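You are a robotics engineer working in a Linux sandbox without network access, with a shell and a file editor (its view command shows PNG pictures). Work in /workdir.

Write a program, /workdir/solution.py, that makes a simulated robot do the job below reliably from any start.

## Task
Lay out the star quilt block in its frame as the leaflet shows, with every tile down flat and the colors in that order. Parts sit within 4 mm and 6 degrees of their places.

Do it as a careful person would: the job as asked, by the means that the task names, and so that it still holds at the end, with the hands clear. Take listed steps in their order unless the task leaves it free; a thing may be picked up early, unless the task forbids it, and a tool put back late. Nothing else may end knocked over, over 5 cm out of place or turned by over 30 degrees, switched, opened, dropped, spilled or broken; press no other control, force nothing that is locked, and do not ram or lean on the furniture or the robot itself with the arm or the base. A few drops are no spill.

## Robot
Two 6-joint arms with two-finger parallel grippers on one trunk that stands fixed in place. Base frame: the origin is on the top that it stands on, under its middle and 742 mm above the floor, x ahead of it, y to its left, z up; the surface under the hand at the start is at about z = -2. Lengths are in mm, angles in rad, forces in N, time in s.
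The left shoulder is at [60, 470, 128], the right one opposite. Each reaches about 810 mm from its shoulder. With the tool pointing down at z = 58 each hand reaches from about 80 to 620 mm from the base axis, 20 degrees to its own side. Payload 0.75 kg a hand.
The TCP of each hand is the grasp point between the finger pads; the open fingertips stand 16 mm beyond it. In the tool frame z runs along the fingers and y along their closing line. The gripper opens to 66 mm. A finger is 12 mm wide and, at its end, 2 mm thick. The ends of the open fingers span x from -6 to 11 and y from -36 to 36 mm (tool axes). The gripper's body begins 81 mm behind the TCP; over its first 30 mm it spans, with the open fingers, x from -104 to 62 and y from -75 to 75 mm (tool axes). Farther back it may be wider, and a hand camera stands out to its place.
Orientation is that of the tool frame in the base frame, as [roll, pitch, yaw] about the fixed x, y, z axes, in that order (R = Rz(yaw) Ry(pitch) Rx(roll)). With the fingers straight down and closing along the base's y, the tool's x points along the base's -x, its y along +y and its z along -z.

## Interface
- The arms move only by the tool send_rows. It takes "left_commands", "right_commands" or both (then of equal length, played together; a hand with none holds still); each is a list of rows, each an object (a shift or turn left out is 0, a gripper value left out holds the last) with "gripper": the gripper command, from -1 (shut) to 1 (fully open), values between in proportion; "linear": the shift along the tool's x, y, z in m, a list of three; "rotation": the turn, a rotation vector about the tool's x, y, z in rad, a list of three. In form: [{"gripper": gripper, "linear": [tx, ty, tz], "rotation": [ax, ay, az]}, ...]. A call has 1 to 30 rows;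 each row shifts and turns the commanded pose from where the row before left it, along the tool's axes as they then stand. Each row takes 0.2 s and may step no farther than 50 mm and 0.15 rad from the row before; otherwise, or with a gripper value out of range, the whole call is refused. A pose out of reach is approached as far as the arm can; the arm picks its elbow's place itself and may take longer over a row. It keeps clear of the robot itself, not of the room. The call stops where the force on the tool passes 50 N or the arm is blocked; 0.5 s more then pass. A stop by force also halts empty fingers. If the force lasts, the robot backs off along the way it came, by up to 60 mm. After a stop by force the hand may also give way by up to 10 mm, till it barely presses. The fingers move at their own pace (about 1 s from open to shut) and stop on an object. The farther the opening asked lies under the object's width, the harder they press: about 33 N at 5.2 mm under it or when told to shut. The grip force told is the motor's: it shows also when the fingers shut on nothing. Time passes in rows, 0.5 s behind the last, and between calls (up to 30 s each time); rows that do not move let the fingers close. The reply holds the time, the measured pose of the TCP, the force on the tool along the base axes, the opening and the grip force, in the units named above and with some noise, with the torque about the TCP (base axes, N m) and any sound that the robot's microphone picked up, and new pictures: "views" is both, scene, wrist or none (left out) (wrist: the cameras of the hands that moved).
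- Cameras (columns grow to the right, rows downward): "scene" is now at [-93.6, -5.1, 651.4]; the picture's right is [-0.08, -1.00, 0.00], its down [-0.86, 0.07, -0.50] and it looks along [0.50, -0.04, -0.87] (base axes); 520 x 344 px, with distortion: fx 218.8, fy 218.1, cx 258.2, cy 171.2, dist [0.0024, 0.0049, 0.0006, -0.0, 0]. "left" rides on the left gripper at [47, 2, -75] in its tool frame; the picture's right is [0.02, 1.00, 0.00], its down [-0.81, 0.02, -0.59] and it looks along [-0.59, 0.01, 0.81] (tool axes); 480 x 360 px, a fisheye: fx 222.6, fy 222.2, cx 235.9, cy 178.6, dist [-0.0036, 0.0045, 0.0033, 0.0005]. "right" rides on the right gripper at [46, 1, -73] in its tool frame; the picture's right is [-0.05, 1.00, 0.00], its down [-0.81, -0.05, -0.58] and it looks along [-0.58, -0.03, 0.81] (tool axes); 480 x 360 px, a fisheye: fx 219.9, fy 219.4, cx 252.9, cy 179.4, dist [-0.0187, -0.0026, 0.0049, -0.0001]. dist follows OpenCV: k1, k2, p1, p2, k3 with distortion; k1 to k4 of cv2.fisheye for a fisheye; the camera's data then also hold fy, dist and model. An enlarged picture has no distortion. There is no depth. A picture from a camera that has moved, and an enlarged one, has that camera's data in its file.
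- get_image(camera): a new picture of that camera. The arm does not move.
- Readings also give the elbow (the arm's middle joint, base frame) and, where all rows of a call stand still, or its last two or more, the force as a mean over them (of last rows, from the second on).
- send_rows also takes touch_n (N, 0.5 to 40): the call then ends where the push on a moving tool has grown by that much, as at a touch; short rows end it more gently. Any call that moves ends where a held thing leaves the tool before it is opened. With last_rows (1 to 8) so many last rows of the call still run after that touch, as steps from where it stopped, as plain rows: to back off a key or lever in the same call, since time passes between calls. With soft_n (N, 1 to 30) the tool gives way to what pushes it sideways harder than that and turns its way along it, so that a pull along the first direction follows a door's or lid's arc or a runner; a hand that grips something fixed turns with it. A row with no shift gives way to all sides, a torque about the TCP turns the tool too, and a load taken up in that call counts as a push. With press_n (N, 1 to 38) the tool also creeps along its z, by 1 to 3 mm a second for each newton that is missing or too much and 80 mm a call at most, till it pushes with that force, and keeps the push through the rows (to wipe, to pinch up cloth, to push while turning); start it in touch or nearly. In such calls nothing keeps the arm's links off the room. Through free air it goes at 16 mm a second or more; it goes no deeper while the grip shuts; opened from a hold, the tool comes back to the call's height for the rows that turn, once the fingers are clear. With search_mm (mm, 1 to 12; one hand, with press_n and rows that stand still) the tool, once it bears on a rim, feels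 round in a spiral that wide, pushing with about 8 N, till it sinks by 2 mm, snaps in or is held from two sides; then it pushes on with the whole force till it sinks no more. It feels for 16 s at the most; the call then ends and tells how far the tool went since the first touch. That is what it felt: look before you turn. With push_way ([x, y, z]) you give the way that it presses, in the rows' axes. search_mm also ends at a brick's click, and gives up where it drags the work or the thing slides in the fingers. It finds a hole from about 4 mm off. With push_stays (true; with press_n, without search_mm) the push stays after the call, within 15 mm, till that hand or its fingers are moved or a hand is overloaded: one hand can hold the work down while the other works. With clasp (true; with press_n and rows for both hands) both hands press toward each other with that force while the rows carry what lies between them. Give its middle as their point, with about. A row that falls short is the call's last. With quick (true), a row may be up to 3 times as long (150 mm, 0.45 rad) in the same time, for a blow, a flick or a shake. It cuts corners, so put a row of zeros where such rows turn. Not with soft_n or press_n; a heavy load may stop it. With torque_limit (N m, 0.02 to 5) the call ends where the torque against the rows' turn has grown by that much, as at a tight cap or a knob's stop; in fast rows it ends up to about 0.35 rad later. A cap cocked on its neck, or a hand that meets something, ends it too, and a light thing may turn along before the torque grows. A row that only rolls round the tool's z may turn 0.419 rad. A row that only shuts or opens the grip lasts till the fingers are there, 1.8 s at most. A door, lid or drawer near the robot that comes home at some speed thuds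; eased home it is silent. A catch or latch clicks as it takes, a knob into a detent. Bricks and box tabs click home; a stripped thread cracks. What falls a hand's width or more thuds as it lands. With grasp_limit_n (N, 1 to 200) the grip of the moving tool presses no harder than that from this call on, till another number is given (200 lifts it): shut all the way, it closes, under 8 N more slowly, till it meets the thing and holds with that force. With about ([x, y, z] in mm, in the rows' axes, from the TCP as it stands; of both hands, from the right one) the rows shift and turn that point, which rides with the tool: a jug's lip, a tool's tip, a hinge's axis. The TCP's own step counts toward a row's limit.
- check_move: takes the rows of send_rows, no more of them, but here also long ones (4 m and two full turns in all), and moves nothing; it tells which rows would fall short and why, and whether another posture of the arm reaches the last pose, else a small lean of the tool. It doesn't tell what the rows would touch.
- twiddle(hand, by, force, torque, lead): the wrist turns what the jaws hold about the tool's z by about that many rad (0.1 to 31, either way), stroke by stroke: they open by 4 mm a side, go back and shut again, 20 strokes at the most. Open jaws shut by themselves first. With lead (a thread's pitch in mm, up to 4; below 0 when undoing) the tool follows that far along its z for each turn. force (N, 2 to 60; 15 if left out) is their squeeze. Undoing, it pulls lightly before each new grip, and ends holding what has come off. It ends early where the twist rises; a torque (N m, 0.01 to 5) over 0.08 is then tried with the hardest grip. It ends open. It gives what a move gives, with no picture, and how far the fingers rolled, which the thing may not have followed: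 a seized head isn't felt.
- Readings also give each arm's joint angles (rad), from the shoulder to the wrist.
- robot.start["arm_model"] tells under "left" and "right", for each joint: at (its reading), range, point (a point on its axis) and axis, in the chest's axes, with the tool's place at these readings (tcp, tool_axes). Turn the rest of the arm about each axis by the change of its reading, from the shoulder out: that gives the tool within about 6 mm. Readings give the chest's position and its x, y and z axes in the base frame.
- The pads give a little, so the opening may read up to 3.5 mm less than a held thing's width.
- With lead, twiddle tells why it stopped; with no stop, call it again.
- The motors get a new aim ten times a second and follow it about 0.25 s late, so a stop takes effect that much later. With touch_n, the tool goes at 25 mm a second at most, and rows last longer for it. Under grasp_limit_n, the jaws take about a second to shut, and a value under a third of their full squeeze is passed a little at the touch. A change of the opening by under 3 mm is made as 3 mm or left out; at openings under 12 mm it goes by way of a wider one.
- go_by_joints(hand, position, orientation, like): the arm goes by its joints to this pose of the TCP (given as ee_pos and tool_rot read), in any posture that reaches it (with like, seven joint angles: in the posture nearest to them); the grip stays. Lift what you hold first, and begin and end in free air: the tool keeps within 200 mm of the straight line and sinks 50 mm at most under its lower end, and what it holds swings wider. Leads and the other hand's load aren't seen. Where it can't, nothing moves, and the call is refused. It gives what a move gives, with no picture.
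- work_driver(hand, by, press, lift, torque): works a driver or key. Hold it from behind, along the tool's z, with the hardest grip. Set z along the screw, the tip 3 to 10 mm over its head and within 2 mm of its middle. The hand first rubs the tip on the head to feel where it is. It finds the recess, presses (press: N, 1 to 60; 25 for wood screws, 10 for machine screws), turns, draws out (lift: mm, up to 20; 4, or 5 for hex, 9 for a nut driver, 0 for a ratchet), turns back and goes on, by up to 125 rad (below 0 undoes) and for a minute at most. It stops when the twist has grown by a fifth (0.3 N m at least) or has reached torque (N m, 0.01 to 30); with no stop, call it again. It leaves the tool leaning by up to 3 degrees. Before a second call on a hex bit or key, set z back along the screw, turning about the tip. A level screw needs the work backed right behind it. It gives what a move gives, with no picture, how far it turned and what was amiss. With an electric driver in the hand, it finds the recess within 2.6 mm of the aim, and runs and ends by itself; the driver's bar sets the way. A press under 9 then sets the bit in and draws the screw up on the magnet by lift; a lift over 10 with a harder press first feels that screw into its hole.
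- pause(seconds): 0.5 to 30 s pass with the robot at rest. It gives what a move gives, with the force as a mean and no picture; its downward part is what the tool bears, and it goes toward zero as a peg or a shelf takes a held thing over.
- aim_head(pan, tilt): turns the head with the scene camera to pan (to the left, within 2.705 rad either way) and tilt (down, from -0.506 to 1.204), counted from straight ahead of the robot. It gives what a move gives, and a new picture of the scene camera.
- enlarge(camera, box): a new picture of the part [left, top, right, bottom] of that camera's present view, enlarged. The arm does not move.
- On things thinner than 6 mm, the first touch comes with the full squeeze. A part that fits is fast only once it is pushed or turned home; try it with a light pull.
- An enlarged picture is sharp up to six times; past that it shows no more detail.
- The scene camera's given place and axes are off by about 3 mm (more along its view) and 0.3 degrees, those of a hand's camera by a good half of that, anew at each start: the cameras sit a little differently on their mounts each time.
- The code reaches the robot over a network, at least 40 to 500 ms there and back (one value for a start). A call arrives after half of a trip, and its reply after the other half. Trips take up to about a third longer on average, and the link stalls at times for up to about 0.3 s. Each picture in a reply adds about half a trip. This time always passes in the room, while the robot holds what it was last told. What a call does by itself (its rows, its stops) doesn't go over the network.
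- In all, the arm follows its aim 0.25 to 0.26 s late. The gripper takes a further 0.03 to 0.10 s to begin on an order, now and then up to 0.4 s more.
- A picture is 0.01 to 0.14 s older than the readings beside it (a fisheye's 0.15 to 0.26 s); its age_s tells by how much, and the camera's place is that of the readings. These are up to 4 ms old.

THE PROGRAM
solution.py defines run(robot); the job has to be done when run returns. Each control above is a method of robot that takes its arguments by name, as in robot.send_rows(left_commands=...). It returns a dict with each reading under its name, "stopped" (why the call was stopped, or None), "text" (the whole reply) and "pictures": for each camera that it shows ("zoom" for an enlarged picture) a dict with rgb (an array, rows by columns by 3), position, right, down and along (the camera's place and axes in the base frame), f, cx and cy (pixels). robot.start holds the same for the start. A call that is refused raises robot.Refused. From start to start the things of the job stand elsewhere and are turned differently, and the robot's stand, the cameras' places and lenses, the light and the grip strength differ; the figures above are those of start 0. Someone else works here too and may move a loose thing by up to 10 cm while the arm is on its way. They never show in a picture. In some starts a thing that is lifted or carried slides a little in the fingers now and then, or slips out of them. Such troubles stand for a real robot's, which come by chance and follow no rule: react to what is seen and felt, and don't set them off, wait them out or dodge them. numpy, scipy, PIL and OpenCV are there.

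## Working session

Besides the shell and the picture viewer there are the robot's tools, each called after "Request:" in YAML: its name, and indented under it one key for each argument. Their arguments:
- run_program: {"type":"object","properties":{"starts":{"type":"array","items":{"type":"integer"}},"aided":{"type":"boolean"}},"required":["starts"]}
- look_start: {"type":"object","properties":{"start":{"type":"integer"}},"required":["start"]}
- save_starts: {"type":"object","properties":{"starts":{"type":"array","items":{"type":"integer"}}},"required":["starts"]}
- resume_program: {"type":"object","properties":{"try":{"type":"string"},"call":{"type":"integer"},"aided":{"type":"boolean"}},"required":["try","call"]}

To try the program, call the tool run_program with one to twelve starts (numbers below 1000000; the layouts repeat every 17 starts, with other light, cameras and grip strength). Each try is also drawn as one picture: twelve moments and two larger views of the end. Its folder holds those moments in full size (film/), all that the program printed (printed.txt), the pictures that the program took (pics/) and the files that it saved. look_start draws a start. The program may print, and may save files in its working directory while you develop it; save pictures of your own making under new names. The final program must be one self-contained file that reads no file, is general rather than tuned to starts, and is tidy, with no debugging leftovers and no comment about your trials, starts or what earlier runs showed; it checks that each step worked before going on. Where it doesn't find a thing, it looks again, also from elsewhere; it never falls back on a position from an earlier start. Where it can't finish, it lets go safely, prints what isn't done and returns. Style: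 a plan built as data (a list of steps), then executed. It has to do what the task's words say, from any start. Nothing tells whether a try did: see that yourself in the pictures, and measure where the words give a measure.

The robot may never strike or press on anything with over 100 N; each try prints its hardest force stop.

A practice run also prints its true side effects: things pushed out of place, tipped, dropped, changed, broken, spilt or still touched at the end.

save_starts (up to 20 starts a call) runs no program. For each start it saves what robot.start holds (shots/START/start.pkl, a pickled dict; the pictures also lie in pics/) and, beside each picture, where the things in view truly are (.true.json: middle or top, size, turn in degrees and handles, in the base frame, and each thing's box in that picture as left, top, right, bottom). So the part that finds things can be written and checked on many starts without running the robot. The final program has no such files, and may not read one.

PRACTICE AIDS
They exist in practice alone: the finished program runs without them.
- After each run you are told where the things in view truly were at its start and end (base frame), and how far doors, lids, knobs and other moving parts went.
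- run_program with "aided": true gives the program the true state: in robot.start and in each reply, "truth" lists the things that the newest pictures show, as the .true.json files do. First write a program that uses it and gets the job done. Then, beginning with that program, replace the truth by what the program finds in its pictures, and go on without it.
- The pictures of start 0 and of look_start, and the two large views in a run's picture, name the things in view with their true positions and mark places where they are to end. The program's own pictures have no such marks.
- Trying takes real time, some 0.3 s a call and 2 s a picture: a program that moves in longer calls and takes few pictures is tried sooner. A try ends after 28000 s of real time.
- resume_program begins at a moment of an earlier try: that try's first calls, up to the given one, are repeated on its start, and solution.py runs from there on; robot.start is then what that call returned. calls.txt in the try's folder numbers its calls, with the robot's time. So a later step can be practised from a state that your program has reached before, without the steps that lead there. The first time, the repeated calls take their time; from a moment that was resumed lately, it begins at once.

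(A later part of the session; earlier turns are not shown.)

```bash
cd /workdir && cat src/a_geom.py src/b_shapes.py src/c_fit.py
```

```text
import math
from contextlib import suppress
from dataclasses import dataclass, replace
from itertools import product

import cv2
import numpy as np
from scipy.ndimage import gaussian_filter1d
from scipy.optimize import linear_sum_assignment, minimize
from scipy.spatial import ConvexHull
from scipy.spatial.transform import Rotation


# ---------------------------------------------------------------- poses

def turn(vector):
    return cv2.Rodrigues(np.array(vector, float))[0]


def turn_of(matrix):
    return Rotation.from_matrix(matrix[:3, :3]).as_rotvec()


def pose(place=(0, 0, 0), axes=None):
    result = np.eye(4)
    result[:3, 3] = place
    if axes is not None:
        result[:3, :3] = axes
    return result


def flat_pose(x, y, z, yaw):
    return pose((x, y, z), turn((0, 0, yaw)))


def inverse(p):
    return np.linalg.inv(p)


def apply(p, points):
    return np.asarray(points, float) @ p[:3, :3].T + p[:3, 3]


def nudged(p, change):
    """The pose shifted and turned along its own axes."""
    return p @ pose(change[:3], turn(change[3:6]))


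def difference(a, b):
    """The change that nudges pose a into pose b."""
    step = inverse(a) @ b
    return np.r_[step[:3, 3], turn_of(step)]


def offset_between(a, b):
    """The shift and the turn from pose a to pose b along the base axes."""
    return np.r_[b[:3, 3] - a[:3, 3], turn_of(b @ inverse(a))]


def raised(p, height):
    return pose((0, 0, height)) @ p


def yaw_of(p):
    return math.atan2(p[1, 0] - p[0, 1], p[0, 0] + p[1, 1])


def tilt_of(p):
    return math.acos(np.clip(p[2, 2], -1, 1))


def wrapped(angle, period=2 * math.pi):
    return (angle + period / 2) % period - period / 2


def length(vector):
    return np.linalg.norm(vector, axis=-1)


def unit(vector):
    return vector / (length(vector)[..., None] + 1e-12)


# ---------------------------------------------------------------- cameras

class View:
    """One picture with its lens and the camera pose that was read with it."""

    def __init__(self, picture):
        self.rgb = np.ascontiguousarray(picture["rgb"])
        axes = np.column_stack([picture[k] for k in ("right", "down", "along")])
        self.pose = pose(picture["position"], Rotation.from_matrix(axes).as_matrix())
        self.focal = np.array([picture["f"], picture.get("fy", picture["f"])])
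        self.centre = np.array([picture["cx"], picture["cy"]]) - 0.5
        self.dist = picture.get("dist")
        self.fisheye = picture.get("model") == "fisheye"
        self.size = np.array(self.rgb.shape[1::-1])

    def pixels(self, points):
        """Pixels of points given in the camera's frame."""
        xy, z = points[..., :2], points[..., 2]
        if self.fisheye:
            angle = np.arctan2(length(xy), z)
            bent = angle * np.polyval(np.r_[self.dist[::-1], 1], angle ** 2)
            flat = unit(xy) * bent[..., None]
        else:
            flat = xy / np.maximum(z, 1e-3)[..., None]
            if self.dist is not None:
                r2 = (flat ** 2).sum(-1, keepdims=True)
                flat = flat * (1 + self.dist[0] * r2 + self.dist[1] * r2 ** 2)
        return flat * self.focal + self.centre

    def rays(self, pixels):
        """Viewing directions of pixels, in the camera's frame."""
        flat = (np.asarray(pixels, float) - self.centre) / self.focal
        if not self.fisheye:
            return unit(np.concatenate([flat, np.ones_like(flat[..., :1])], -1))
        angle = bent = length(flat)[..., None]
        for _ in range(5):
            angle = bent / np.polyval(np.r_[self.dist[::-1], 1], angle ** 2)
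        return np.concatenate([unit(flat) * np.sin(angle), np.cos(angle)], -1)

    def project(self, points):
        return self.pixels(apply(inverse(self.pose), points))

    def on_level(self, pixels, z):
        """Where the pixels' rays meet the level plane at height z."""
        rays = self.rays(pixels) @ self.pose[:3, :3].T
        return self.pose[:3, 3] + rays * ((z - self.pose[2, 3]) / rays[..., 2:])

    def shows(self, points):
        """Which points the lens covers."""
        return unit(apply(inverse(self.pose), points))[:, 2] > 0.5


# ---------------------------------------------------------------- shapes
# Proportions of the kit in mm, for squares of side 60; its size is measured.

THICKNESS = 7.3
KNOB_RADIUS = 6.55
KNOB_HEIGHT = 17.2
DIAMOND_HALF = 55.0
TRIANGLE_HALF = 41.95
TRIANGLE_BACK = 16.7
FRAME_INNER = 105.05
FRAME_OUTER = 123.0
RIM_HEIGHT = 6.3
FLOOR_HEIGHT = 9.8
WALL_SHADOW = 1.1


FACE, FOOT, KNOB = range(3)
COLOURS = ("navy", "pink", "teal", "yellow")
KINDS = ("square", "triangle", *COLOURS)


def corners_of(kind):
    """A tile's outline round its knob, counterclockwise."""
    if kind == "square":
        return 30.0 * np.array([(1, 1), (-1, 1), (-1, -1), (1, -1)])
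    if kind == "triangle":
        return TRIANGLE_HALF * np.array([(1, 0), (0, 1), (-1, 0)]) - (0, TRIANGLE_BACK)
    narrow = math.tan(math.pi / 8)
    return DIAMOND_HALF * np.array([(1, 0), (0, narrow), (-1, 0), (0, -narrow)])


def period_of(kind):
    return {"square": math.pi / 2, "triangle": 2 * math.pi}.get(kind, math.pi)


def sides_of(corners):
    """Start, end and outward normal of each side of an outline."""
    ends = np.roll(corners, -1, 0)
    return zip(corners, ends, unit(ends - corners)[:, ::-1] * (1, -1))


def gap_between(a, b):
    """Gap between two convex outlines, below zero where they overlap."""
    return max(((other - start) @ normal).min()
               for own, other in ((a, b), (b, a)) for start, _, normal in sides_of(own))


def prism(corners, low, high):
    """A convex solid as planes (n, d), with n.p <= d inside."""
    walls = [(*normal, 0, normal @ start) for start, _, normal in sides_of(corners)]
    return np.array(walls + [(0, 0, 1, high), (0, 0, -1, -low)], float)


def line(start, end, spacing=2.0):
    start, end = np.array(start, float), np.array(end, float)
    count = max(4, int(length(end - start) / spacing))
    return np.linspace(start, end, count + 1)[1:-1]


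def circle(count):
    angles = np.arange(count) * 2 * math.pi / count
    return np.column_stack([np.cos(angles), np.sin(angles)])


@dataclass(eq=False)
class Tile:
    """A tile; its origin is the foot of the knob, on the top face."""
    kind: str
    scale: float
    pose: np.ndarray
    seated: bool = False
    failures: int = 0
    slides: int = 0

    def at(self, new_pose):
        return Tile(self.kind, self.scale, new_pose)

    @property
    def place(self):
        return self.pose[:3, 3]

    def corners(self, z=0.0):
        flat = corners_of(self.kind)
        return apply(self.pose, np.c_[flat, np.full(len(flat), z)] * self.scale)

    def solids(self):
        return [prism(corners_of(self.kind), -THICKNESS, 0),
                prism(KNOB_RADIUS * circle(10), 0, KNOB_HEIGHT)]

    def face(self):
        """Points spread over the top face."""
        rim = np.vstack([line((*a, 0), (*b, 0), 4) for a, b, _ in sides_of(corners_of(self.kind))])
        return np.vstack([rim * share for share in (0.55, 0.7, 0.85)])

    def knob(self):
        return line((0, 0, 0.4 * KNOB_HEIGHT), (0, 0, KNOB_HEIGHT), 1)

    def edges(self, eye):
        """Runs of points on the edges that show from eye, each with the part that it bounds."""
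        runs = []
        for start, end, normal in sides_of(corners_of(self.kind)):
            runs.append((line((*start, 0), (*end, 0)), FACE))
            if normal @ (eye[:2] - start) > 0:
                runs.append((line((*start, -THICKNESS), (*end, -THICKNESS)), FOOT))
        toward = math.atan2(eye[1], eye[0])
        half = math.acos(min(1.0, KNOB_RADIUS / max(length(eye[:2]), 1e-6)))

        def round_knob(angle, z):
            return np.array([KNOB_RADIUS * math.cos(toward + angle),
                             KNOB_RADIUS * math.sin(toward + angle), z])

        shoulder = KNOB_HEIGHT - 1.65
        far = np.linspace(half, 2 * math.pi - half, int(24 - 7 * half))
        runs.append((np.array([round_knob(a, shoulder) for a in far]), KNOB))
        if half > 1.1:
            runs.append((np.array([round_knob(a, 0) for a in np.linspace(-1, 1, 8)]), KNOB))
            runs.append((line(round_knob(half, 0), round_knob(half, shoulder)), KNOB))
            runs.append((line(round_knob(-half, shoulder), round_knob(-half, 0)), KNOB))
        return runs


@dataclass(eq=False)
class Frame:
    """The frame; its origin is the middle of its floor."""
    scale: float
    pose: np.ndarray

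    def outward(self, points):
        """How far the points lie toward the nearest side, to compare with FRAME_INNER and FRAME_OUTER."""
        return abs(apply(inverse(self.pose), points)[..., :2]).max(-1) / self.scale

    def solids(self):
        bar = np.array([(FRAME_OUTER, -FRAME_OUTER), (FRAME_OUTER, FRAME_OUTER),
                        (FRAME_INNER, FRAME_OUTER), (FRAME_INNER, -FRAME_OUTER)])
        return [prism(bar @ turn((0, 0, k * math.pi / 2))[:2, :2], -FLOOR_HEIGHT, RIM_HEIGHT)
                for k in range(4)]

    def face(self):
        middle = corners_of("square") * (FRAME_INNER + FRAME_OUTER) / 60
        return np.vstack([line((*a, RIM_HEIGHT), (*b, RIM_HEIGHT), 4) for a, b, _ in sides_of(middle)])

    def edges(self, eye):
        runs = []
        for a, b, normal in sides_of(corners_of("square") / 30):
            def edge(half, z, start=a, end=b):
                return line((*start * half, z), (*end * half, z), 3)
            outside = normal @ eye[:2]
            runs.append((edge(FRAME_OUTER, -FLOOR_HEIGHT if outside > FRAME_OUTER else RIM_HEIGHT), FACE))
            runs.append((edge(FRAME_INNER, RIM_HEIGHT)[::-1], FACE))
            if outside < FRAME_INNER:
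                runs.append((edge(FRAME_INNER, -WALL_SHADOW)[::-1], FOOT))
        return runs


FINGER_END = 16.0
PAD_MIDDLE = 2.8


@dataclass(eq=False)
class Fingers:
    """The two fingers as the hand's camera sees them; the origin is the TCP."""
    opening: float
    pose: np.ndarray
    scale: float = 1.0

    def both(self, points):
        shifted = np.array(points, float) + (0, self.opening / 2, 0)
        return [shifted, shifted[::-1] * (1, -1, 1)]

    def solids(self):
        blade = [(x, y, FINGER_END) for x in (-2, 8.3) for y in (-0.3, 2)]
        blade += [(x, y, -43.5) for x, y in ((25, 0), (25, 18), (20, 28), (-21, 20), (-21, 0))]
        root = [(x, y, z) for x in (-30, 26) for y in (0, 38) for z in (-42.5, -58)]
        return [ConvexHull(p).equations * (1, 1, 1, -1) for p in self.both(blade) + self.both(root)]

    def face(self):
        return np.vstack(self.both(line((11, 2, 8), (20.5, 8, -25))))

    def edges(self, _eye):
        """The outline of the fully open fingers."""
        back = line((17.2, 21.2, -28.6), (8.2, 1.75, FINGER_END), 1.5)
        end = line((8, -0.3, FINGER_END), (-1, -0.2, FINGER_END), 1.0)
        inner = line((-1.2, -0.4, FINGER_END), (-13.2, 2.8, -19.7), 1.5)
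        return [(run, FACE) for run in self.both(back) + self.both(end) + self.both(inner)]


# ---------------------------------------------------------------- fitting shapes to pictures

# Brightness, red against green and yellow against blue, from logarithms of RGB.
OPPONENT = np.array([(1 / 3, 1 / 3, 1 / 3), (1, -1, 0), (0.5, 0.5, -1)], np.float32)
EDGE_WEIGHTS = np.array([1.0, 1.5, 2.0], np.float32)


def tint(rgb):
    return np.log(np.asarray(rgb, np.float32) + 12) @ OPPONENT.T


def sample(image, pixels):
    grid = np.asarray(pixels, np.float32)
    grid = grid[None] if grid.ndim == 2 else grid
    values = cv2.remap(image, grid, None, cv2.INTER_LINEAR, borderMode=cv2.BORDER_REPLICATE)
    return values[0] if np.ndim(pixels) == 2 else values


def hidden(points, eye, body, margin):
    """Which points lie behind or within the body, grown by margin, as seen from eye."""
    back = inverse(body.pose)
    origin = apply(back, eye) / body.scale
    ways = apply(back, points) / body.scale - origin
    result = np.zeros(len(points), bool)
    for planes in body.solids():
        rate = ways @ planes[:, :3].T + 1e-12
        reach = (planes[:, 3] + margin - planes[:, :3] @ origin) / rate
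        enter = np.where(rate < 0, reach, 0).max(1)
        leave = np.where(rate > 0, reach, 1).min(1)
        result |= enter < leave
    return result


def within(points, body):
    local = apply(inverse(body.pose), points) / body.scale
    return np.any([(local @ planes[:, :3].T < planes[:, 3]).all(1) for planes in body.solids()], 0)


def on_joints(points, ways, parts, body, others):
    """Which edge points of the body have another thing close beside them, with a dark joint between."""
    up = body.pose[:3, 2]
    beyond = points + 4 * np.cross(unit(ways), up) + np.where(parts == FOOT, 2.5, -2.5)[:, None] * up
    near = [o for o in others if o is not body and not isinstance(o, Fingers) and length((o.pose - body.pose)[:3, 3]) < 150]
    return (parts != KNOB) & np.any([within(beyond, other) for other in near], 0)


def visible(view, points, body, others):
    eye = view.pose[:3, 3]
    pixels = view.project(points)
    good = ((pixels > 4) & (pixels < view.size - 5)).all(1) & view.shows(points)
    good &= ~hidden(points, eye, body, -0.8)
    for other in others:
        if other is not body and good.any():
            good[good] = ~hidden(points[good], eye, other, 0.6)
    return good


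class Edges:
    """The visible edge points of some bodies, with the picture's profile across each."""

    def __init__(self, view, bodies, others):
        self.view, self.image = view, view.rgb.astype(np.float32)
        eye = view.pose[:3, 3]
        columns = []
        for number, body in enumerate(bodies):
            found = body.edges(apply(inverse(body.pose), eye) / body.scale)
            counts = [len(run) for run, _ in found]
            spots = apply(body.pose, np.vstack([run for run, _ in found] + [body.face()]) * body.scale)
            good, seen = np.split(visible(view, spots, body, others), [sum(counts)])
            spots, face = np.split(spots, [sum(counts)])
            if seen.sum() < 3:
                continue
            ways = np.vstack([np.gradient(run, axis=0) for run, _ in found]) @ body.pose[:3, :3].T
            runs = np.repeat(100 * number + np.arange(len(found)), counts)
            parts = np.repeat([part for _, part in found], counts)
            joints = on_joints(spots, ways, parts, body, others)
            good &= ~joints | (parts == FACE)
            palette = np.full((3, 3), np.nan)
            palette[FACE] = self.colour_at(face[seen])
            if KNOB in parts[good]:
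                palette[KNOB] = self.colour_at(apply(body.pose, body.knob() * body.scale))
            columns.append([column[good] for column in (spots, ways, runs, parts, joints, palette[parts])])
        self.count = sum(len(column[0]) for column in columns)
        if self.count:
            self.points, ways, self.runs, self.parts, self.joints, self.colours = map(np.concatenate, zip(*columns))
            self.pixels = view.project(self.points)
            along = view.project(self.points + 0.1 * ways) - self.pixels
            self.normals = unit(along)[:, ::-1] * (-1, 1)
            self.weights = np.minimum(1.0, 10 * length(along) / 3) * np.select([self.parts == KNOB, self.joints], [1.5, 0.5], 1)

    def colour_at(self, points):
        return np.median(tint(sample(self.image, self.view.project(points))), 0)

    def quality(self, agreement):
        """The mean of how well all free edges, the worst side of the face, and the knob agree."""
        def share(chosen):
            return (agreement * self.weights)[chosen].sum() / (self.weights[chosen].sum() + 1e-9)

        overall = share(~self.joints)
        sides = [(self.runs == run) & ~self.joints for run in np.unique(self.runs[self.parts == FACE])]
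        worst = min([share(side) for side in sides if side.sum() > 7], default=overall)
        return (overall + worst + (share(self.parts == KNOB) if KNOB in self.parts else overall)) / 3

    def profiles(self, offsets, smoothing):
        grid = self.pixels[:, None] + self.normals[:, None] * offsets[:, None]
        beside = self.normals[:, None, ::-1] * (1, -1)
        values = sum(sample(self.image, grid + k * beside) for k in (-1, 0, 1)) / 3
        for run in np.unique(self.runs):
            values[self.runs == run] = gaussian_filter1d(values[self.runs == run], smoothing, 0)
        return values

    def strength(self, reach):
        """How much like the wanted edge the picture is at each half pixel across it, 0 to 1."""
        offsets = np.arange(-reach, reach + 0.25, 0.5)
        values = tint(self.profiles(offsets, 1.5))
        slope = length(gaussian_filter1d(values, 1.6, 1, order=1) * EDGE_WEIGHTS) * 2 * ~self.joints[:, None]
        inside = np.roll(gaussian_filter1d(values, 2, 1), 6, 1)
        unlike = length((inside - self.colours[:, None]) / (0.5, 0.25, 0.25))
        likeness = np.where(np.isnan(unlike), 0.6, 0.25 + 0.75 / (1 + unlike ** 2))
        result = slope / (slope + 0.08) * likeness
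        result[:, :6] = result[:, -3:] = np.median(result)
        return result

    def peaks(self):
        """Offset in pixels and steepness of the picture's edge next to each point."""
        offsets = np.arange(-5, 5.1, 0.25)
        values = self.profiles(offsets, 1.0)
        values = (values / (values[:, 14:27].mean((1, 2), keepdims=True) + 12)) @ OPPONENT.T
        change = gaussian_filter1d(values, 2.4, 1, order=1)
        slope = length(change * EDGE_WEIGHTS) * 4
        tops = (slope > np.roll(slope, 1, 1)) & (slope >= np.roll(slope, -1, 1))
        # At a joint, the body's own edge is the one where the picture darkens outward.
        tops &= (abs(offsets) < 3.1) & (~self.joints[:, None] | (change[..., 0] < 0))
        best = (tops * np.sqrt(slope) * np.exp(-offsets ** 2 / 4)).argmax(1)
        left, middle, right = (slope[np.arange(self.count), best + k] for k in (-1, 0, 1))
        fine = np.clip(0.5 * (left - right) / (left - 2 * middle + right - 1e-9), -1, 1)
        return offsets[best] + 0.25 * fine, np.where(tops.any(1), middle, 0)

    def jacobian(self, anchor):
        """Pixels that each edge point moves across its edge per shift, turn and growth at anchor."""
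        arms = self.points - anchor[:3, 3]
        pull = np.column_stack([((self.view.project(self.points + 0.01 * axis) - self.pixels)
                                 * self.normals).sum(1) / 0.01 for axis in np.eye(3)])
        return np.column_stack([pull @ anchor[:3, :3], np.cross(arms, pull) @ anchor[:3, :3],
                                (pull * arms).sum(1)])


def search(edges, jacobian, start, seed):
    """The likeliest change, in standard deviations, by annealed random search."""
    random = np.random.default_rng(seed)
    spread = np.sqrt(np.average((jacobian ** 2).sum(1), weights=edges.weights))
    reach = int(np.clip(3.5 * spread + 5, 8, 70))
    skip = 1 + edges.count // 300
    strength = (edges.strength(reach) * edges.weights[:, None])[::skip] * skip
    jacobian = jacobian[::skip].astype(np.float32)
    rows = np.arange(len(strength)) * strength.shape[1]

    def ranked(changes, blur):
        table = gaussian_filter1d(strength, 2 * blur, 1).ravel()
        shifts = (changes - start).astype(np.float32) @ jacobian.T
        columns = np.clip(2 * (shifts + reach) + 0.5, 0, 4 * reach).astype(np.int32)
        return changes[np.argsort(0.25 * (changes ** 2).sum(1) - table[columns + rows].sum(1))]

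    trials = random.normal(size=(3000, 7)) * 1.2
    for width in np.geomspace(max(0.3 * spread, 0.7), 0.4, 9):
        elite = ranked(np.vstack([start, trials]), width)[:60]
        a, b, c = elite[random.integers(60, size=(3, 1000))]
        trials = np.vstack([elite, a + (b - c) * random.uniform(0.1, 0.8, (1000, 1))])
    best = trials[0]
    for way in np.linalg.svd(jacobian, full_matrices=False)[2][2:]:
        best = ranked(best + np.linspace(-3, 3, 121)[:, None] * way, 0.4)[0]
    return best


@dataclass
class Fit:
    """The outcome of fit; change and doubt hold shift, turn and growth along the anchor's axes."""
    motion: np.ndarray
    change: np.ndarray
    doubt: np.ndarray
    support: float = 0.0
    quality: float = 0.0
    count: float = 0.0


def fit(view, bodies, anchor, spread, others=(), searches=1, seed=0):
    """Move the bodies as one, about anchor, till their edges lie on those of the picture.

    spread holds the expected shifts, turns and growth along the anchor's axes, or their covariance.
    """
    root = np.diag(spread) if np.ndim(spread) == 1 else np.linalg.cholesky(spread)
    root = np.pad(root, (0, 7 - len(root)))
    state = np.zeros(7)
    result = nothing = Fit(np.eye(4), np.zeros(7), root @ root.T)
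    for stage in range(searches + 3):
        moved = [replace(b, pose=result.motion @ b.pose, scale=b.scale * (1 + result.change[6])) for b in bodies]
        edges = Edges(view, moved, moved + list(others))
        if edges.count < 12:
            return nothing
        jacobian = edges.jacobian(pose((result.motion @ anchor)[:3, 3], anchor[:3, :3])) @ root
        normal, agreement = np.eye(7), np.zeros(edges.count)
        if stage < searches:
            state = search(edges, jacobian, state, seed)
        else:
            offsets, slopes = edges.peaks()
            clear = slopes ** 2 / (slopes ** 2 + 0.04 ** 2)
            step = np.zeros(7)
            for width in (1.2, 0.8, 0.6, 0.5):
                weights = 2 * edges.weights * clear / (1 + ((offsets - jacobian @ step) / width) ** 2) ** 2
                normal = jacobian.T @ (jacobian * weights[:, None]) + np.eye(7)
                step = np.linalg.solve(normal, jacobian.T @ (weights * offsets) - state)
            state = state + step
            agreement = clear / (1 + ((offsets - jacobian @ step) / 0.9) ** 4)
        count = agreement @ edges.weights
        result = Fit(nudged(anchor, root @ state) @ inverse(anchor), root @ state,
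                     root @ np.linalg.solve(normal, root.T),
                     count / edges.weights.sum(), edges.quality(agreement), count)
    return result
```

```bash
cd /workdir && cat src/e_arm.py src/f_motion.py src/g_plan.py src/tracing.py e4.py t46.py dev.py
```

```text
# ---------------------------------------------------------------- the arms' geometry

WAIST, SHOULDER, ELBOW, ROLL, PITCH, SPIN = range(6)
DOWN = np.diag([-1.0, 1.0, -1.0])
FLANGE = np.array([(0, 0, 1), (0, 1, 0), (-1, 0, 0)], float)


def about(axis, angles):
    """Rotations by the angles about the x, y or z axis (0, 1 or 2)."""
    i, j = (axis + 1) % 3, (axis + 2) % 3
    result = np.zeros(np.shape(angles) + (3, 3))
    result[..., axis, axis] = 1
    result[..., i, i] = result[..., j, j] = np.cos(angles)
    result[..., j, i], result[..., i, j] = np.sin(angles), -np.sin(angles)
    return result


class Chain:
    """The kinematics of one arm as its motors read it. At angles of zero it points straight ahead."""

    def __init__(self, start, side):
        model = start["arm_model"][side]
        chest = pose(start["chest position"], np.transpose(start["chest axes"]))
        tool = chest @ pose(model["tcp"], np.transpose(model["tool_axes"]))
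        points = np.vstack([apply(chest, model["point"])[[1, 3, 5]], tool[:3, 3]])
        self.shoulder, self.links = points[0], length(np.diff(points, axis=0))
        used = [0, 1, 3, 4, 5, 6]
        offset = (self.joints(tool) - np.array(model["at"])[used]) * (0, 1, 1, 0, 1, 0)
        self.low, self.high = np.array(model["range"])[used].T + offset

    def tool(self, joints):
        upper = about(2, joints[WAIST]) @ about(1, joints[SHOULDER])
        fore = upper @ about(1, joints[ELBOW])
        hand = fore @ about(0, joints[ROLL]) @ about(1, joints[PITCH]) @ about(0, joints[SPIN])
        return pose(self.shoulder + self.links @ [upper[:, 0], fore[:, 0], hand[:, 0]], hand @ FLANGE)

    def joints(self, tools):
        """Joint angles for one or many tool poses; out of reach, the elbow comes out straight."""
        upper, fore, hand = self.links
        wrist = tools[..., :3, 3] - hand * tools[..., :3, 2] - self.shoulder
        waist = np.arctan2(wrist[..., 1], wrist[..., 0])
        elbow = np.arccos(np.clip((length(wrist) ** 2 - upper ** 2 - fore ** 2) / (2 * upper * fore), -1, 1))
        shoulder = -(np.arctan2(wrist[..., 2], length(wrist[..., :2]))
                     + np.arctan2(fore * np.sin(elbow), upper + fore * np.cos(elbow)))
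        rest = about(1, -shoulder - elbow) @ about(2, -waist) @ tools[..., :3, :3] @ FLANGE.T
        return np.stack([waist, shoulder, elbow, np.arctan2(rest[..., 1, 0], -rest[..., 2, 0]),
                         np.arccos(np.clip(rest[..., 0, 0], -1, 1)),
                         np.arctan2(rest[..., 0, 1], rest[..., 0, 2])], -1)

    def jacobian(self, joints):
        """Shift of the fingertips and turn of the tool, in the base frame, per turn of each joint."""
        tips = [nudged(self.tool(joints + step), (0, 0, FINGER_END, 0, 0, 0)) for step in 1e-4 * np.eye(7, 6, -1)]
        return np.column_stack([offset_between(tips[0], tip) / 1e-4 for tip in tips[1:]])


class Calibration:
    """A Kalman filter for where the tool truly is in the scene's map, given the joint readings."""

    MAP, SCALE, ZEROS, SAG, MOUNT, LOCAL = np.s_[:6, 6, 7:13, 13:16, 16:22, 22:28]
    SPREAD = np.r_[5, 5, 5, [0.007] * 3, 0.012, 0.015, 0.015, 0.02, 0.045, 0.045, 0.045, [0.008] * 3,
                   [0.8] * 3, [0.004] * 3, [0.5] * 3, [0.003] * 3]
    READING_NOISE = np.r_[[0.25] * 3, [0.001] * 3]

    def __init__(self, chain, head):
        self.chain, self.head = chain, np.array(head)
        self.state = np.zeros(len(self.SPREAD))
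        self.doubt = np.diag(self.SPREAD ** 2)
        self.last_joints = np.zeros(6)

    @property
    def scale(self):
        return 1 + self.state[self.SCALE]

    def bends(self, joints, state):
        a, b, c = state[self.SAG]
        upper, fore = np.cos(joints[..., 1:2]), np.cos(joints[..., 1:2] + joints[..., 2:3])
        return state[self.ZEROS] + upper * (0, a, 0, 0, 0, 0) + fore * (0, b, c, 0, 0, 0)

    def tool(self, joints, state=None):
        state = self.state if state is None else state
        tool = nudged(self.chain.tool(joints + self.bends(joints, state)), state[self.MOUNT] + state[self.LOCAL])
        tool = nudged(np.eye(4), state[self.MAP]) @ tool
        tool[:3, 3] += state[self.SCALE] * (tool[:3, 3] - self.head)
        return tool

    def joints(self, tools):
        tools = np.array(tools)
        tools[..., :3, 3] = self.head + (tools[..., :3, 3] - self.head) / self.scale
        hand = nudged(np.eye(4), self.state[self.MOUNT] + self.state[self.LOCAL])
        bent = self.chain.joints(inverse(nudged(np.eye(4), self.state[self.MAP])) @ tools @ inverse(hand))
        return bent - self.bends(bent - self.bends(bent, self.state), self.state)

    def expect(self, joints):
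        """Move on to these joints; give the tool pose's change per state and its covariance."""
        kept = np.ones(len(self.state))
        kept[self.LOCAL] = math.exp(-0.05 - length(joints - self.last_joints))
        self.state, self.last_joints = self.state * kept, joints
        self.doubt = self.doubt * np.outer(kept, kept) + np.diag((1 - kept ** 2) * self.SPREAD ** 2)
        tool = self.tool(joints)
        slopes = np.column_stack([difference(tool, self.tool(joints, self.state + step)) / 1e-5
                                  for step in 1e-5 * np.eye(len(self.state))])
        return slopes, slopes @ self.doubt @ slopes.T + np.diag(self.READING_NOISE ** 2)

    def learn(self, slopes, expected, change, remaining):
        """Take in that the tool was seen off by change, which narrowed its covariance to remaining."""
        gain = self.doubt @ slopes.T @ np.linalg.inv(expected)
        self.state = self.state + gain @ change
        self.doubt = self.doubt - gain @ (expected - remaining) @ gain.T


# ---------------------------------------------------------------- moving the arms

class Trouble(Exception):
    """A step went wrong in a way that calls for a new look at the scene."""


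FULL_OPENING = 66.0


class Arm:
    """One arm: it tracks the commanded pose and works its joints through their friction."""

    # How far from its goal each joint tends to come to rest after a small move.
    SCATTER = np.radians((0.06, 0.08, 0.12, 0.16, 0.16, 0.14))
    # How far the aim has to lead each joint to move it backward and forward, with the arm stretched.
    LEADS = np.radians([(-0.28, -2.0, -1.0, -0.15, -0.4, -0.35), (0.28, -0.35, 0.05, 0.15, -0.05, 0.35)])

    def __init__(self, robot, side):
        self.robot, self.side = robot, side
        self.chain = Chain(robot.start, side)
        self.read(robot.start)
        view = View(robot.start["pictures"][side])
        fingers = fit(view, [Fingers(FULL_OPENING, self.reading)], self.reading, (2, 2, 2, 0.003, 0.003, 0.003))
        self.mount = inverse(nudged(self.reading, fingers.change * (fingers.support > 0.6))) @ view.pose
        self.calibration = Calibration(self.chain, robot.start["pictures"]["scene"]["position"])
        trace("fingers", fingers.change[:3], fingers.support)
        self.aim = None
        self.extra_leads = np.zeros((2, 6))

    def read(self, reply):
        axes = Rotation.from_euler("xyz", reply[f"{self.side}_tool_rot"]).as_matrix()
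        self.reading = pose(reply[f"{self.side}_ee_pos"], axes)
        self.joints = self.chain.joints(self.reading)
        self.posture = list(reply[f"{self.side}_joint angles"])
        self.opening = reply[f"{self.side}_opening"]

    @property
    def tool(self):
        """Where the tool truly is."""
        return self.calibration.tool(self.joints)

    def reset_aim(self):
        """Rise a little, bend an elbow that is straight, and make the commanded pose a known one."""
        with suppress(Trouble):
            self.send([{"linear": (0.015 * self.reading[2, :3]).tolist()}])
        aim = self.joints + self.leads(self.joints).mean(0) - (0, 0.02, 0, 0, 0, 0)
        aim += max(0.25 - aim[ELBOW], 0) * np.array((0, -0.5, 1, 0, -0.5, 0))
        tool = self.chain.tool(aim)
        self.command(self.robot.go_by_joints, hand=self.side, like=self.posture, position=tool[:3, 3].tolist(),
                     orientation=Rotation.from_matrix(tool[:3, :3]).as_euler("xyz").tolist())
        self.aim = aim

    def command(self, control, **arguments):
        """Call one of the robot's moving controls; if it does not get through, the aim is no longer known."""
        try:
            reply = control(**arguments)
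        except self.robot.Refused as refusal:
            self.aim = None
            raise Trouble(f"the {self.side} arm refused a move ({refusal})") from refusal
        self.read(reply)
        if reply["stopped"] or "out of reach" in reply["text"]:
            self.aim = None
            trace("STOP", reply["text"][:400])
            raise Trouble(f"the {self.side} arm stopped ({reply['stopped'] or 'out of reach'})")
        return reply

    def send(self, rows):
        return self.command(self.robot.send_rows, **{f"{self.side}_commands": rows})

    def open_to(self, opening):
        self.send([{"gripper": 2 * opening / FULL_OPENING - 1}])

    def leads(self, joints):
        stretch = (np.cos(joints[SHOULDER]) + np.cos(joints[SHOULDER] + joints[ELBOW])) / 2
        return self.LEADS * (1, stretch, 1, 1, 1, 1) + self.extra_leads

    def drive(self, path):
        """Take the joints through these angles, one row each; the aim of a resting joint lies between its leads."""
        if min(joints[ELBOW] for joints in path) < min(0.1, self.joints[ELBOW] - 0.02):
            raise Trouble(f"the place is out of the {self.side} arm's reach")
        if self.aim is None:
            self.reset_aim()
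        aims = [self.aim]
        for last, joints in zip([self.joints, *path], path):
            share = np.clip(0.5 + (joints - last) / 0.0004, 0, 1)
            aims.append(joints + (self.leads(joints) * [1 - share, share]).sum(0))
        rows = []
        for a, b in zip(aims, aims[1:]):
            whole = difference(self.chain.tool(a), self.chain.tool(b))
            count = 2 + int(max(length(whole[:3]) / 44, length(whole[3:]) / 0.135))
            tools = [self.chain.tool(joints) for joints in np.linspace(a, b, count)]
            for step in map(difference, tools, tools[1:]):
                rows.append({"linear": (step[:3] / 1000).tolist(), "rotation": step[3:].tolist()})
        for first in range(0, len(rows), 30):
            self.send(rows[first:first + 30])
        self.aim = aims[-1]

    def bearing(self, place):
        return math.atan2(*(place - self.chain.shoulder)[1::-1])

    def line(self, start, end, step=30.0):
        """Tool poses on a straight line that ease in and out, turning the way that the wrist can."""
        def split(tool):
            heading, spin = math.atan2(-tool[0, 1], tool[1, 1]), self.calibration.joints(tool)[SPIN]
            return wrapped(heading - self.bearing(tool[:3, 3]) + spin) - spin, about(2, -heading) @ tool[:3, :3]

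        (first_turn, first_lean), (last_turn, last_lean) = split(start), split(end)
        shift, lean = (end - start)[:3, 3], turn_of(first_lean.T @ last_lean)
        count = 3 + int(1.6 * max(length(shift) / step, abs(last_turn - first_turn) / 0.11, length(lean) / 0.08))
        tools = []
        for share in (1 - np.cos(np.linspace(0, math.pi, count + 1)[1:])) / 2:
            place = start[:3, 3] + share * shift
            heading = self.bearing(place) + first_turn + share * (last_turn - first_turn)
            tools.append(pose(place, about(2, heading) @ first_lean @ turn(share * lean)))
        return tools

    def glide(self, target, step=12.0):
        self.drive(self.calibration.joints(self.line(self.tool, target, step)))
        trace("glide", offset_between(target, self.tool) * DEG)

    def best_turns(self, goal, tolerance):
        """Joint turns toward the goal that leave at rest each joint whose move isn't worth its scatter."""
        jacobian = self.chain.jacobian(goal) / np.array(tolerance)[:, None]
        error = jacobian @ (goal - self.joints)
        risks = (jacobian ** 2).sum(0) * self.SCATTER ** 2
        best, least = np.zeros(6), np.inf
        for code in range(1, 64):
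            chosen = (code >> np.arange(6)) & 1
            turns = np.linalg.lstsq(jacobian * chosen, error, rcond=None)[0] * chosen
            cost = ((error - jacobian @ turns) ** 2).sum() + risks @ chosen
            if cost < least:
                best, least = turns, cost
        return best

    def nudge(self, target, tolerance, free=True):
        """One small move toward the target; in free air, what it misses by corrects the leads."""
        turns = self.best_turns(self.calibration.joints(target), tolerance)
        goal = self.joints + turns
        self.drive([goal - turns / 2, goal])
        if free:
            missed = np.clip(goal - self.joints, -0.008, 0.008)
            self.extra_leads = np.clip(self.extra_leads + 0.4 * missed * [turns < 0, turns > 0], -0.015, 0.015)
        trace("nudge", np.degrees(turns), np.degrees(self.joints - goal), offset_between(target, self.tool) * DEG)

    def settle(self, target, tolerance, tries=8, free=True):
        """Nudge the tool to the target; tell whether it got within the tolerance."""
        for left in range(tries, -1, -1):
            tips = [nudged(p, (0, 0, FINGER_END, 0, 0, 0)) for p in (self.tool, target)]
            if (abs(offset_between(*tips)) < tolerance).all():
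                return True
            if left:
                self.nudge(target, tolerance, free)
        return False


# ---------------------------------------------------------------- choosing grips and routes

CRUISE_Z = BOARD_Z + 80
HEADINGS = np.arange(24) * math.pi / 12
# The tool's lean about its closing line, with what it costs in the camera's view of the tile.
LEANS, LEAN_COSTS = np.radians((-27, -14, 0, 10, 20, 27)), np.array((6, 3.5, 1.2, 0.4, 0, 0.2))
HAND_POINTS = np.array([(x, y, z) for x in (-104, -20, 62) for y in (-75, 0, 75) for z in (-81, -140)]
                       + [(x, y, -43) for x in (-30, 26) for y in (-55, 55)]
                       + [(70, y, -65) for y in (-25, 25)], float)
IMPOSSIBLE = 1e4
RELAY_COST = 4.0


def grip_pose(lean, heading):
    """The tool's pose against a tile whose knob it holds, with the fingertips 3 mm above the tile's face."""
    height = 3 + 8.7 * math.cos(lean) + 6 * abs(math.sin(lean))
    return pose((0, 0, height), about(2, heading) @ DOWN @ about(1, lean)) @ pose((-PAD_MIDDLE, 0, -9))


GRIPS = np.array([[grip_pose(lean, heading) for heading in HEADINGS] for lean in LEANS])


def cruising(tools):
    tools = np.array(tools)
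    tools[..., 2, 3] = np.maximum(tools[..., 2, 3], CRUISE_Z)
    return tools


def margins(arm, scene, tools):
    """For each tool pose, the room left to each of the arm's limits; 1 is comfortable and 0 is none."""
    joints = arm.calibration.joints(tools)
    low = np.maximum(arm.chain.low, (-2.2, -9, 0.22, -1.4, 0.2, -3.0))
    high = np.minimum(arm.chain.high, (2.2, 9, 9, 1.4, 9, 3.0))
    points = np.swapaxes(tools[..., :3, :3] @ HAND_POINTS.T + tools[..., :3, 3:], -1, -2)
    return np.concatenate([np.minimum(joints - low, high - joints) / (0.1, 0.08, 0.25, 0.4, 0.2, 0.2),
                           (scene.clearance(points).min(-1, keepdims=True) - 6) / 15], -1)


def awkwardness(arm, scene, tools):
    """How near the arm comes to its limits at these tool poses and above them."""
    room = np.minimum(margins(arm, scene, tools), margins(arm, scene, cruising(tools)))
    return (np.maximum(room, IMPOSSIBLE ** -0.5) ** -2).sum(-1)


def grip_costs(arm, scene, tile_poses):
    """The awkwardness of each grip on a tile at each of these poses, by lean and heading."""
    return awkwardness(arm, scene, np.asarray(tile_poses)[..., None, None, :, :] @ GRIPS)


def variants(kind, slot):
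    """The poses in which a tile fills the slot."""
    return [nudged(slot, (0, 0, 0, 0, 0, yaw)) for yaw in np.arange(0, 6.2, period_of(kind))]


@dataclass
class Move:
    """One carry: which arm takes the tile by which grip, and to which pose."""
    cost: float
    arm: Arm
    tile: Tile
    grip: np.ndarray
    goal: np.ndarray


def cheapest(arms, tile, goals, costs):
    """The best move from costs by arm, goal, lean and heading."""
    arm, goal, lean, heading = index = np.unravel_index(np.argmin(costs), costs.shape)
    return Move(costs[index], arms[arm], tile, GRIPS[lean, heading], goals[goal])


def free_spots(scene, tile):
    """Level places outside the frame where the tile can lie at any turn."""
    radius = length(corners_of(tile.kind)).max() * tile.scale + 6
    rims = np.vstack([apply(t.pose, t.face() * t.scale / 0.85) for t in scene.tiles if t is not tile]
                     + [apply(scene.frame.pose, scene.frame.face() * scene.frame.scale * 1.08)])
    spots = []
    for x in np.arange(70, 520, 15):
        for y in np.arange(-300, 301, 15):
            middle = np.array((x, y, BOARD_Z))
            ring = middle + radius * np.c_[circle(12), np.zeros(12)]
            levels = scene.ground(ring)
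            if (np.ptp(levels) == 0 and levels[0] <= BOARD_Z and length((rims - middle)[:, :2]).min() > radius
                    and min(robot_gap(ring).min(), scene.upright_gap(ring).min()) > 5):
                spots.append(pose((x, y, levels[0] + THICKNESS * tile.scale)))
    return spots[::1 + len(spots) // 80]


def turned_spots(spots):
    return [nudged(spot, (0, 0, 0, 0, 0, yaw)) for yaw in HEADINGS for spot in spots]


def spot_costs(arms, scene, spots):
    """The grips' costs at the turned spots, by arm, spot, lean and heading."""
    costs = np.array([grip_costs(arm, scene, spots) for arm in arms])
    return np.concatenate([np.roll(costs, -k, -1) for k in range(len(HEADINGS))], 1)


def take_costs(arms, scene, tile):
    """The grips' costs where the tile lies; after a failure they are stirred, so that another grip gets its turn."""
    costs = np.array([grip_costs(arm, scene, [tile.pose]) for arm in arms])
    return costs + tile.failures * np.random.default_rng(tile.failures).uniform(0, 1.5, costs.shape)


def plan_move(arms, scene, tile, slot):
    """The best way to bring the tile to the slot, or to a spot from where a second move can."""
    goals = variants(tile.kind, slot)
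    if tile.seated:
        goals = [min(goals, key=lambda goal: abs(difference(goal, tile.pose)[5]))]
    take = take_costs(arms, scene, tile)
    lay = np.array([grip_costs(arm, scene, goals) for arm in arms]) + LEAN_COSTS[:, None]
    direct = cheapest(arms, tile, goals, take + lay)
    spots = free_spots(scene, tile) if direct.cost > RELAY_COST + take.min() + lay.min() else []
    if not spots:
        return direct
    there = spot_costs(arms, scene, spots)
    onward = (there + lay.min(1, keepdims=True)).min((0, 2, 3), keepdims=True)
    costs = take + there + 0.3 * LEAN_COSTS[:, None] + onward + RELAY_COST
    return min(direct, cheapest(arms, tile, turned_spots(spots), costs), key=lambda move: move.cost)


def plan_clearing(arms, scene, tile):
    """The best way to put the tile aside."""
    spots = free_spots(scene, tile)
    if not spots:
        raise Trouble(f"there is no room to put the {tile.kind} tile aside")
    costs = take_costs(arms, scene, tile) + spot_costs(arms, scene, spots) + LEAN_COSTS[:, None]
    return cheapest(arms, tile, turned_spots(spots), costs)


def route(arm, scene, start, end):
    """Tool poses from start to end, bent toward the open space before the shoulder as far as is needed."""
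    hub = np.array((340, 0.66 * arm.chain.shoulder[1], CRUISE_Z))
    enough = min(1.0, margins(arm, scene, np.array([start, end])).min() - 0.15)
    best, most = None, -np.inf
    for pull in (0, 0.15, 0.3, 0.6, 1):
        stops = [pose(pull * (hub - p[:3, 3])) @ p for p in (start, end)]
        for stop, p in zip(stops, (start, end)):
            stop[:3, :3] = about(2, arm.bearing(stop[:3, 3]) - arm.bearing(p[:3, 3])) @ p[:3, :3]
        stops = [start, *stops, end] if pull else [start, end]
        tools = np.array([tool for a, b in zip(stops, stops[1:]) for tool in arm.line(a, b)])
        room = margins(arm, scene, tools).min()
        if room > most:
            best, most = tools, room
        if most >= enough:
            break
    trace("route", len(best), pull, most, enough)
    return best


import pickle, zlib, time
np.set_printoptions(precision=1, suppress=True, linewidth=200, floatmode="fixed")
DEG = np.array((1, 1, 1, 57.3, 57.3, 57.3))
CALLS = [0, 0]
LINES, FITS = [], []
def trace(*a):
    def one(x):
        if isinstance(x, np.ndarray): return "[" + " ".join(("%.2f" if a[0] == "nudge" else "%.1f") % v for v in x.ravel()) + "]"
        return "%.2f" % x if isinstance(x, float) else str(x)
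    LINES.append(" ".join(map(one, a)))
_print = print
def print(*a):
    _print(*a); trace("PRINT", *a)
_view_init, _fit = View.__init__, fit
def _init(self, picture):
    _view_init(self, picture); self.number = CALLS[1]; self.crc = zlib.crc32(self.rgb.tobytes())
View.__init__ = _init
def fit(view, bodies, anchor, spread, others=(), searches=1, seed=0):
    r = _fit(view, bodies, anchor, spread, others, searches, seed)
    pack = lambda bs: [(type(b).__name__, {k: np.copy(v) if isinstance(v, np.ndarray) else v for k, v in vars(b).items()}) for b in bs]
    FITS.append(dict(view={k: v for k, v in vars(view).items() if k != "rgb"}, bodies=pack(bodies), anchor=np.copy(anchor), spread=spread, others=pack(others), searches=searches, result=vars(r)))
    return r
class Recorder:
    def __init__(self, robot):
        self.robot, self.start, self.Refused, self.log, self.t0 = robot, robot.start, robot.Refused, [], time.time()
    def __getattr__(self, name):
        def call(**k):
            CALLS[0] += 1
            t = time.time(); r = getattr(self.robot, name)(**k)
            CALLS[1] += bool(r.get("pictures"))
            self.log.append(dict({a: b for a, b in r.items() if a != "pictures"}, name=name, n=CALLS[0], line=len(LINES), real=time.time() - t, rows=len(k.get("left_commands", k.get("right_commands", [])))))
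            return r
        return call
    def save(self, job):
        s = job.scene
        open("trace.txt", "w").write("\n".join(LINES) + "\n")
        pickle.dump(dict(fits=FITS, calls=self.log, frame=s.frame and vars(s.frame), tiles=[vars(t) for t in s.tiles]), open("log.pkl", "wb"))
        _print("real %.0f s, cpu %.0f s," % (time.time() - self.t0, time.process_time()), {k: sum(l.startswith(k) for l in LINES) for k in ("===", "RETRY", "nudge", "STOP")})


def run(robot):
    robot = Recorder(robot)
    job = Job(robot)
    try:
        job.prepare()
        S = job.scene; head = S.tiles; S.tiles = []
        _print("head found", len(head))
        for hand in job.hands:

            S.missing = lambda kind: 1 if kind == "any" else Scene.missing(S, kind)
            hand.sweep("any")
        out = []
        for t in head:
            near = [u for u in S.tiles if u.kind == t.kind and length(u.place - t.place) < 25]
            d = near and offset_between(t.pose, near[0].pose)
            out.append("%.0f/%.0f" % (length(d[:3]), np.degrees(abs(wrapped(yaw_of(near[0].pose) - yaw_of(t.pose), period_of(t.kind))))) if near else "MISS %s %.0f,%.0f" % (t.kind, *t.place[:2]))
        _print(len(S.tiles), *out)
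    finally:
        robot.save(job)
from dev import *
import re,sys
globals().update(lib()); import lib as B
for d in sorted(glob.glob('runs/'+sys.argv[1])):
    R=Run(os.path.basename(d)); k=max(i for i,l in enumerate(R.lines) if l.startswith('calibration'))
    P=lambda l:(l.split()[1],np.array(l.split('[')[1].split(']')[0].split(),float),float(l.split()[-1]))
    head=[P(l) for l in R.lines[:k] if l.startswith('guess')]; head=[h for h in head if h[2]>least_quality(h[0])]
    hand=[P(l) for l in R.lines[k:] if l.startswith('guess')]
    tr=lambda h:min(length(h[1][:2]-g[1][:2]) for g in head if g[0]==h[0])<28
    print(d,'views',sum(l.startswith('travel') for l in R.lines[k:]),'true q',np.sort([h[2] for h in hand if tr(h)]),'false',sum(not tr(h) for h in hand),sorted([(h[2],h[0],*h[1][:2].round().tolist()) for h in hand if not tr(h)])[-3:])
    print('  missed',[(g[0],g[1][:2].round().tolist()) for g in head if not any(t['kind']==g[0] and length(t['pose'][:2,3]-g[1][:2])<28 for t in R.tiles)],'wrong',[(t['kind'],t['pose'][:2,3].round().tolist()) for t in R.tiles if not tr((t['kind'],t['pose'][:3,3]))])
ns=sorted({f['view']['number'] for f in R.fits})[-6:]
show([R.raw(n) for n in ns],3,.8)
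import json,glob,cv2,numpy as np,pickle,os
from mont import mont
np.set_printoptions(precision=2,suppress=True,linewidth=170)
def load(f):
    if f.endswith('.png') or f.endswith('.json'): f=f.rsplit('.',1)[0]
    d=json.load(open(f+'.json'))
    for k in ('position','right','down','along','dist'):
        if k in d: d[k]=np.array(d[k],float)
    d['rgb']=np.ascontiguousarray(cv2.imread(f+'.png')[:,:,::-1]); d['file']=f
    return d
def truth(s): return json.load(open(f'/workdir/shots/{s}/pics/000_scene.true.json'))['things']
def show(ims,cols=2,scale=1,labels=None,out='/workdir/tmp/v.png'):
    mont([(i[:,:,::-1] if i.ndim==3 else np.dstack([i]*3)).astype(np.uint8) for i in ims],cols,out,scale,labels)
def stitch(ps,f=1300):
    bx=[(-p['cx']/p['f'],-p['cy']/p['f'],(p['rgb'].shape[1]-p['cx'])/p['f'],(p['rgb'].shape[0]-p['cy'])/p['f']) for p in ps]
    bx=np.array(bx)*f; x0,y0=bx[:,:2].min(0); x1,y1=bx[:,2:].max(0)
    M=np.zeros((int(y1-y0),int(x1-x0),3),np.uint8)
    for p in ps:
        k=f/p['f']; A=np.array([[k,0,-k*p['cx']-x0],[0,k,-k*p['cy']-y0]])
        cv2.warpAffine(p['rgb'],A,M.shape[1::-1],M,borderMode=cv2.BORDER_TRANSPARENT)
    return dict(ps[0],rgb=M,f=f,cx=-x0,cy=-y0)
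def loadlog(run):
    L=pickle.load(open(run+'/log.pkl','rb')); k=0
    for e in L:
        if e['pics']:
            k+=1; e['files']={c:f'{run}/pics/{k:03d}_{c}' for c in e['pics']}
    return L
def loadlog(run):
    L=pickle.load(open(run+'/log.pkl','rb'))
    ks=sorted({int(os.path.basename(f).split('_')[0]) for f in glob.glob(run+'/pics/*.png')})
    E=[e for e in L if e['pics']]
    for e,k in zip(E,ks[1:]): e['files']={c:f'{run}/pics/{k:03d}_{c}' for c in e['pics']}
    return L
def pic(e,c=None): return load(e['files'][c] if c else list(e['files'].values())[0])
def src(upto='z'):
    return '\n'.join(open(f).read() for f in sorted(glob.glob('/workdir/src/?_*.py')) if os.path.basename(f)[0]<=upto)
def lib(upto='y'):
    import importlib,sys
    open('/workdir/tmp/lib.py','w').write(src(upto)); sys.path.insert(0,'/workdir/tmp')
    return {k:v for k,v in vars(importlib.import_module('lib')).items() if not k.startswith('__')}
def draw(view,bodies,others=(),k=2,crop=None,col=(255,0,0),im=None):
    import lib
    if im is None: im=cv2.resize(view.rgb,None,fx=k,fy=k,interpolation=cv2.INTER_CUBIC)
    e=lib.Edges(view,bodies,list(bodies)+list(others))
    if e.count:
        for p in (e.pixels+.5)*k: cv2.circle(im,(int(p[0]),int(p[1])),0 if k<2 else 1,col,-1)
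        if crop:
            u,v=((e.pixels.min(0)+e.pixels.max(0))/2*k).astype(int); im=im[max(0,v-crop[1]):v+crop[1],max(0,u-crop[0]):u+crop[0]]
    return im
def cropview(m,P,w=260,h=173):
    import lib
    u,v=lib.View(m).project(P).astype(int); u=max(u-w,0); v=max(v-h,0)
    return lib.View(dict(m,rgb=m['rgb'][v:v+2*h,u:u+2*w],cx=m['cx']-u,cy=m['cy']-v))
def mosaic(s):
    return stitch([load(f) for f in sorted(glob.glob(f'/workdir/runs/0[02]4_start{s}/pics/*zoom.png'))])
def tool(e,h):
    import lib
    return lib.pose(e[h+'_ee_pos'],lib.Rotation.from_euler('xyz',e[h+'_tool_rot']).as_matrix())
class FakeRobot:
    def __init__(s,n):
        s.m=mosaic(n); s.w=load(sorted(glob.glob(f'/workdir/runs/0[02]4_start{n}/pics/*scene.png'))[-1])
    def pause(s,seconds): pass
    def aim_head(s,pan,tilt): return {'pictures':{'scene':s.w}}
    def enlarge(s,camera,box):
        w,m=s.w,s.m; b=(np.array(box,float).reshape(2,2)-[w['cx'],w['cy']])/w['f']; c=b.mean(0); f=min(520/(b[1,0]-b[0,0]),347/(b[1,1]-b[0,1]))
        cx,cy=260-c[0]*f,173.5-c[1]*f; k=f/m['f']; im=m['rgb'] if k>.8 else cv2.GaussianBlur(m['rgb'],(0,0),.5/k)
        im=cv2.warpAffine(im,np.array([[k,0,cx-.5-k*(m['cx']-.5)],[0,k,cy-.5-k*(m['cy']-.5)]]),(520,347))
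        return {'pictures':{'zoom':dict(m,rgb=im,f=f,cx=cx,cy=cy)}}
class Run:
    def __init__(s,r):
        s.dir=sorted(glob.glob(f'/workdir/runs/{r}'))[-1]; d=pickle.load(open(s.dir+'/log.pkl','rb')); vars(s).update(d); s.files=None
        s.lines=open(s.dir+'/trace.txt').read().split('\n')
    def file(s,f):
        import zlib
        fs=sorted((p for p in glob.glob(s.dir+'/pics/*.png') if not os.path.basename(p).startswith('000')),key=lambda p:int(os.path.basename(p).split('_')[0]))
        n=f['view']['number']-1
        for k in sorted(range(len(fs)),key=lambda k:abs(k-n))[:30]:
            if zlib.crc32(load(fs[k])['rgb'].tobytes())==f['view']['crc']: return fs[k]
        return fs[n]
    def get(s,f):
        import lib
        v=lib.View.__new__(lib.View); vars(v).update(f['view']); v.rgb=load(s.file(f))['rgb']
        un=lambda bs:[getattr(lib,n)(**k) for n,k in bs]
        return v,un(f['bodies']),un(f['others'])
    def of(s,n): return [f for f in s.fits if f['view']['number']==n]
    def overlay(s,n,k=2,which=None):
        from dataclasses import replace
        im=None; F=s.of(n)
        for f in (F if which is None else [F[i] for i in which]):
            v,b,o=s.get(f); b=[replace(x,pose=f['result']['motion']@x.pose) for x in b]; im=draw(v,b,o,k,im=im,col=(255,0,0) if len(b)==1 else (0,255,0))
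        return im
    def raw(s,n): return s.get(s.of(n)[0])[0].rgb
```

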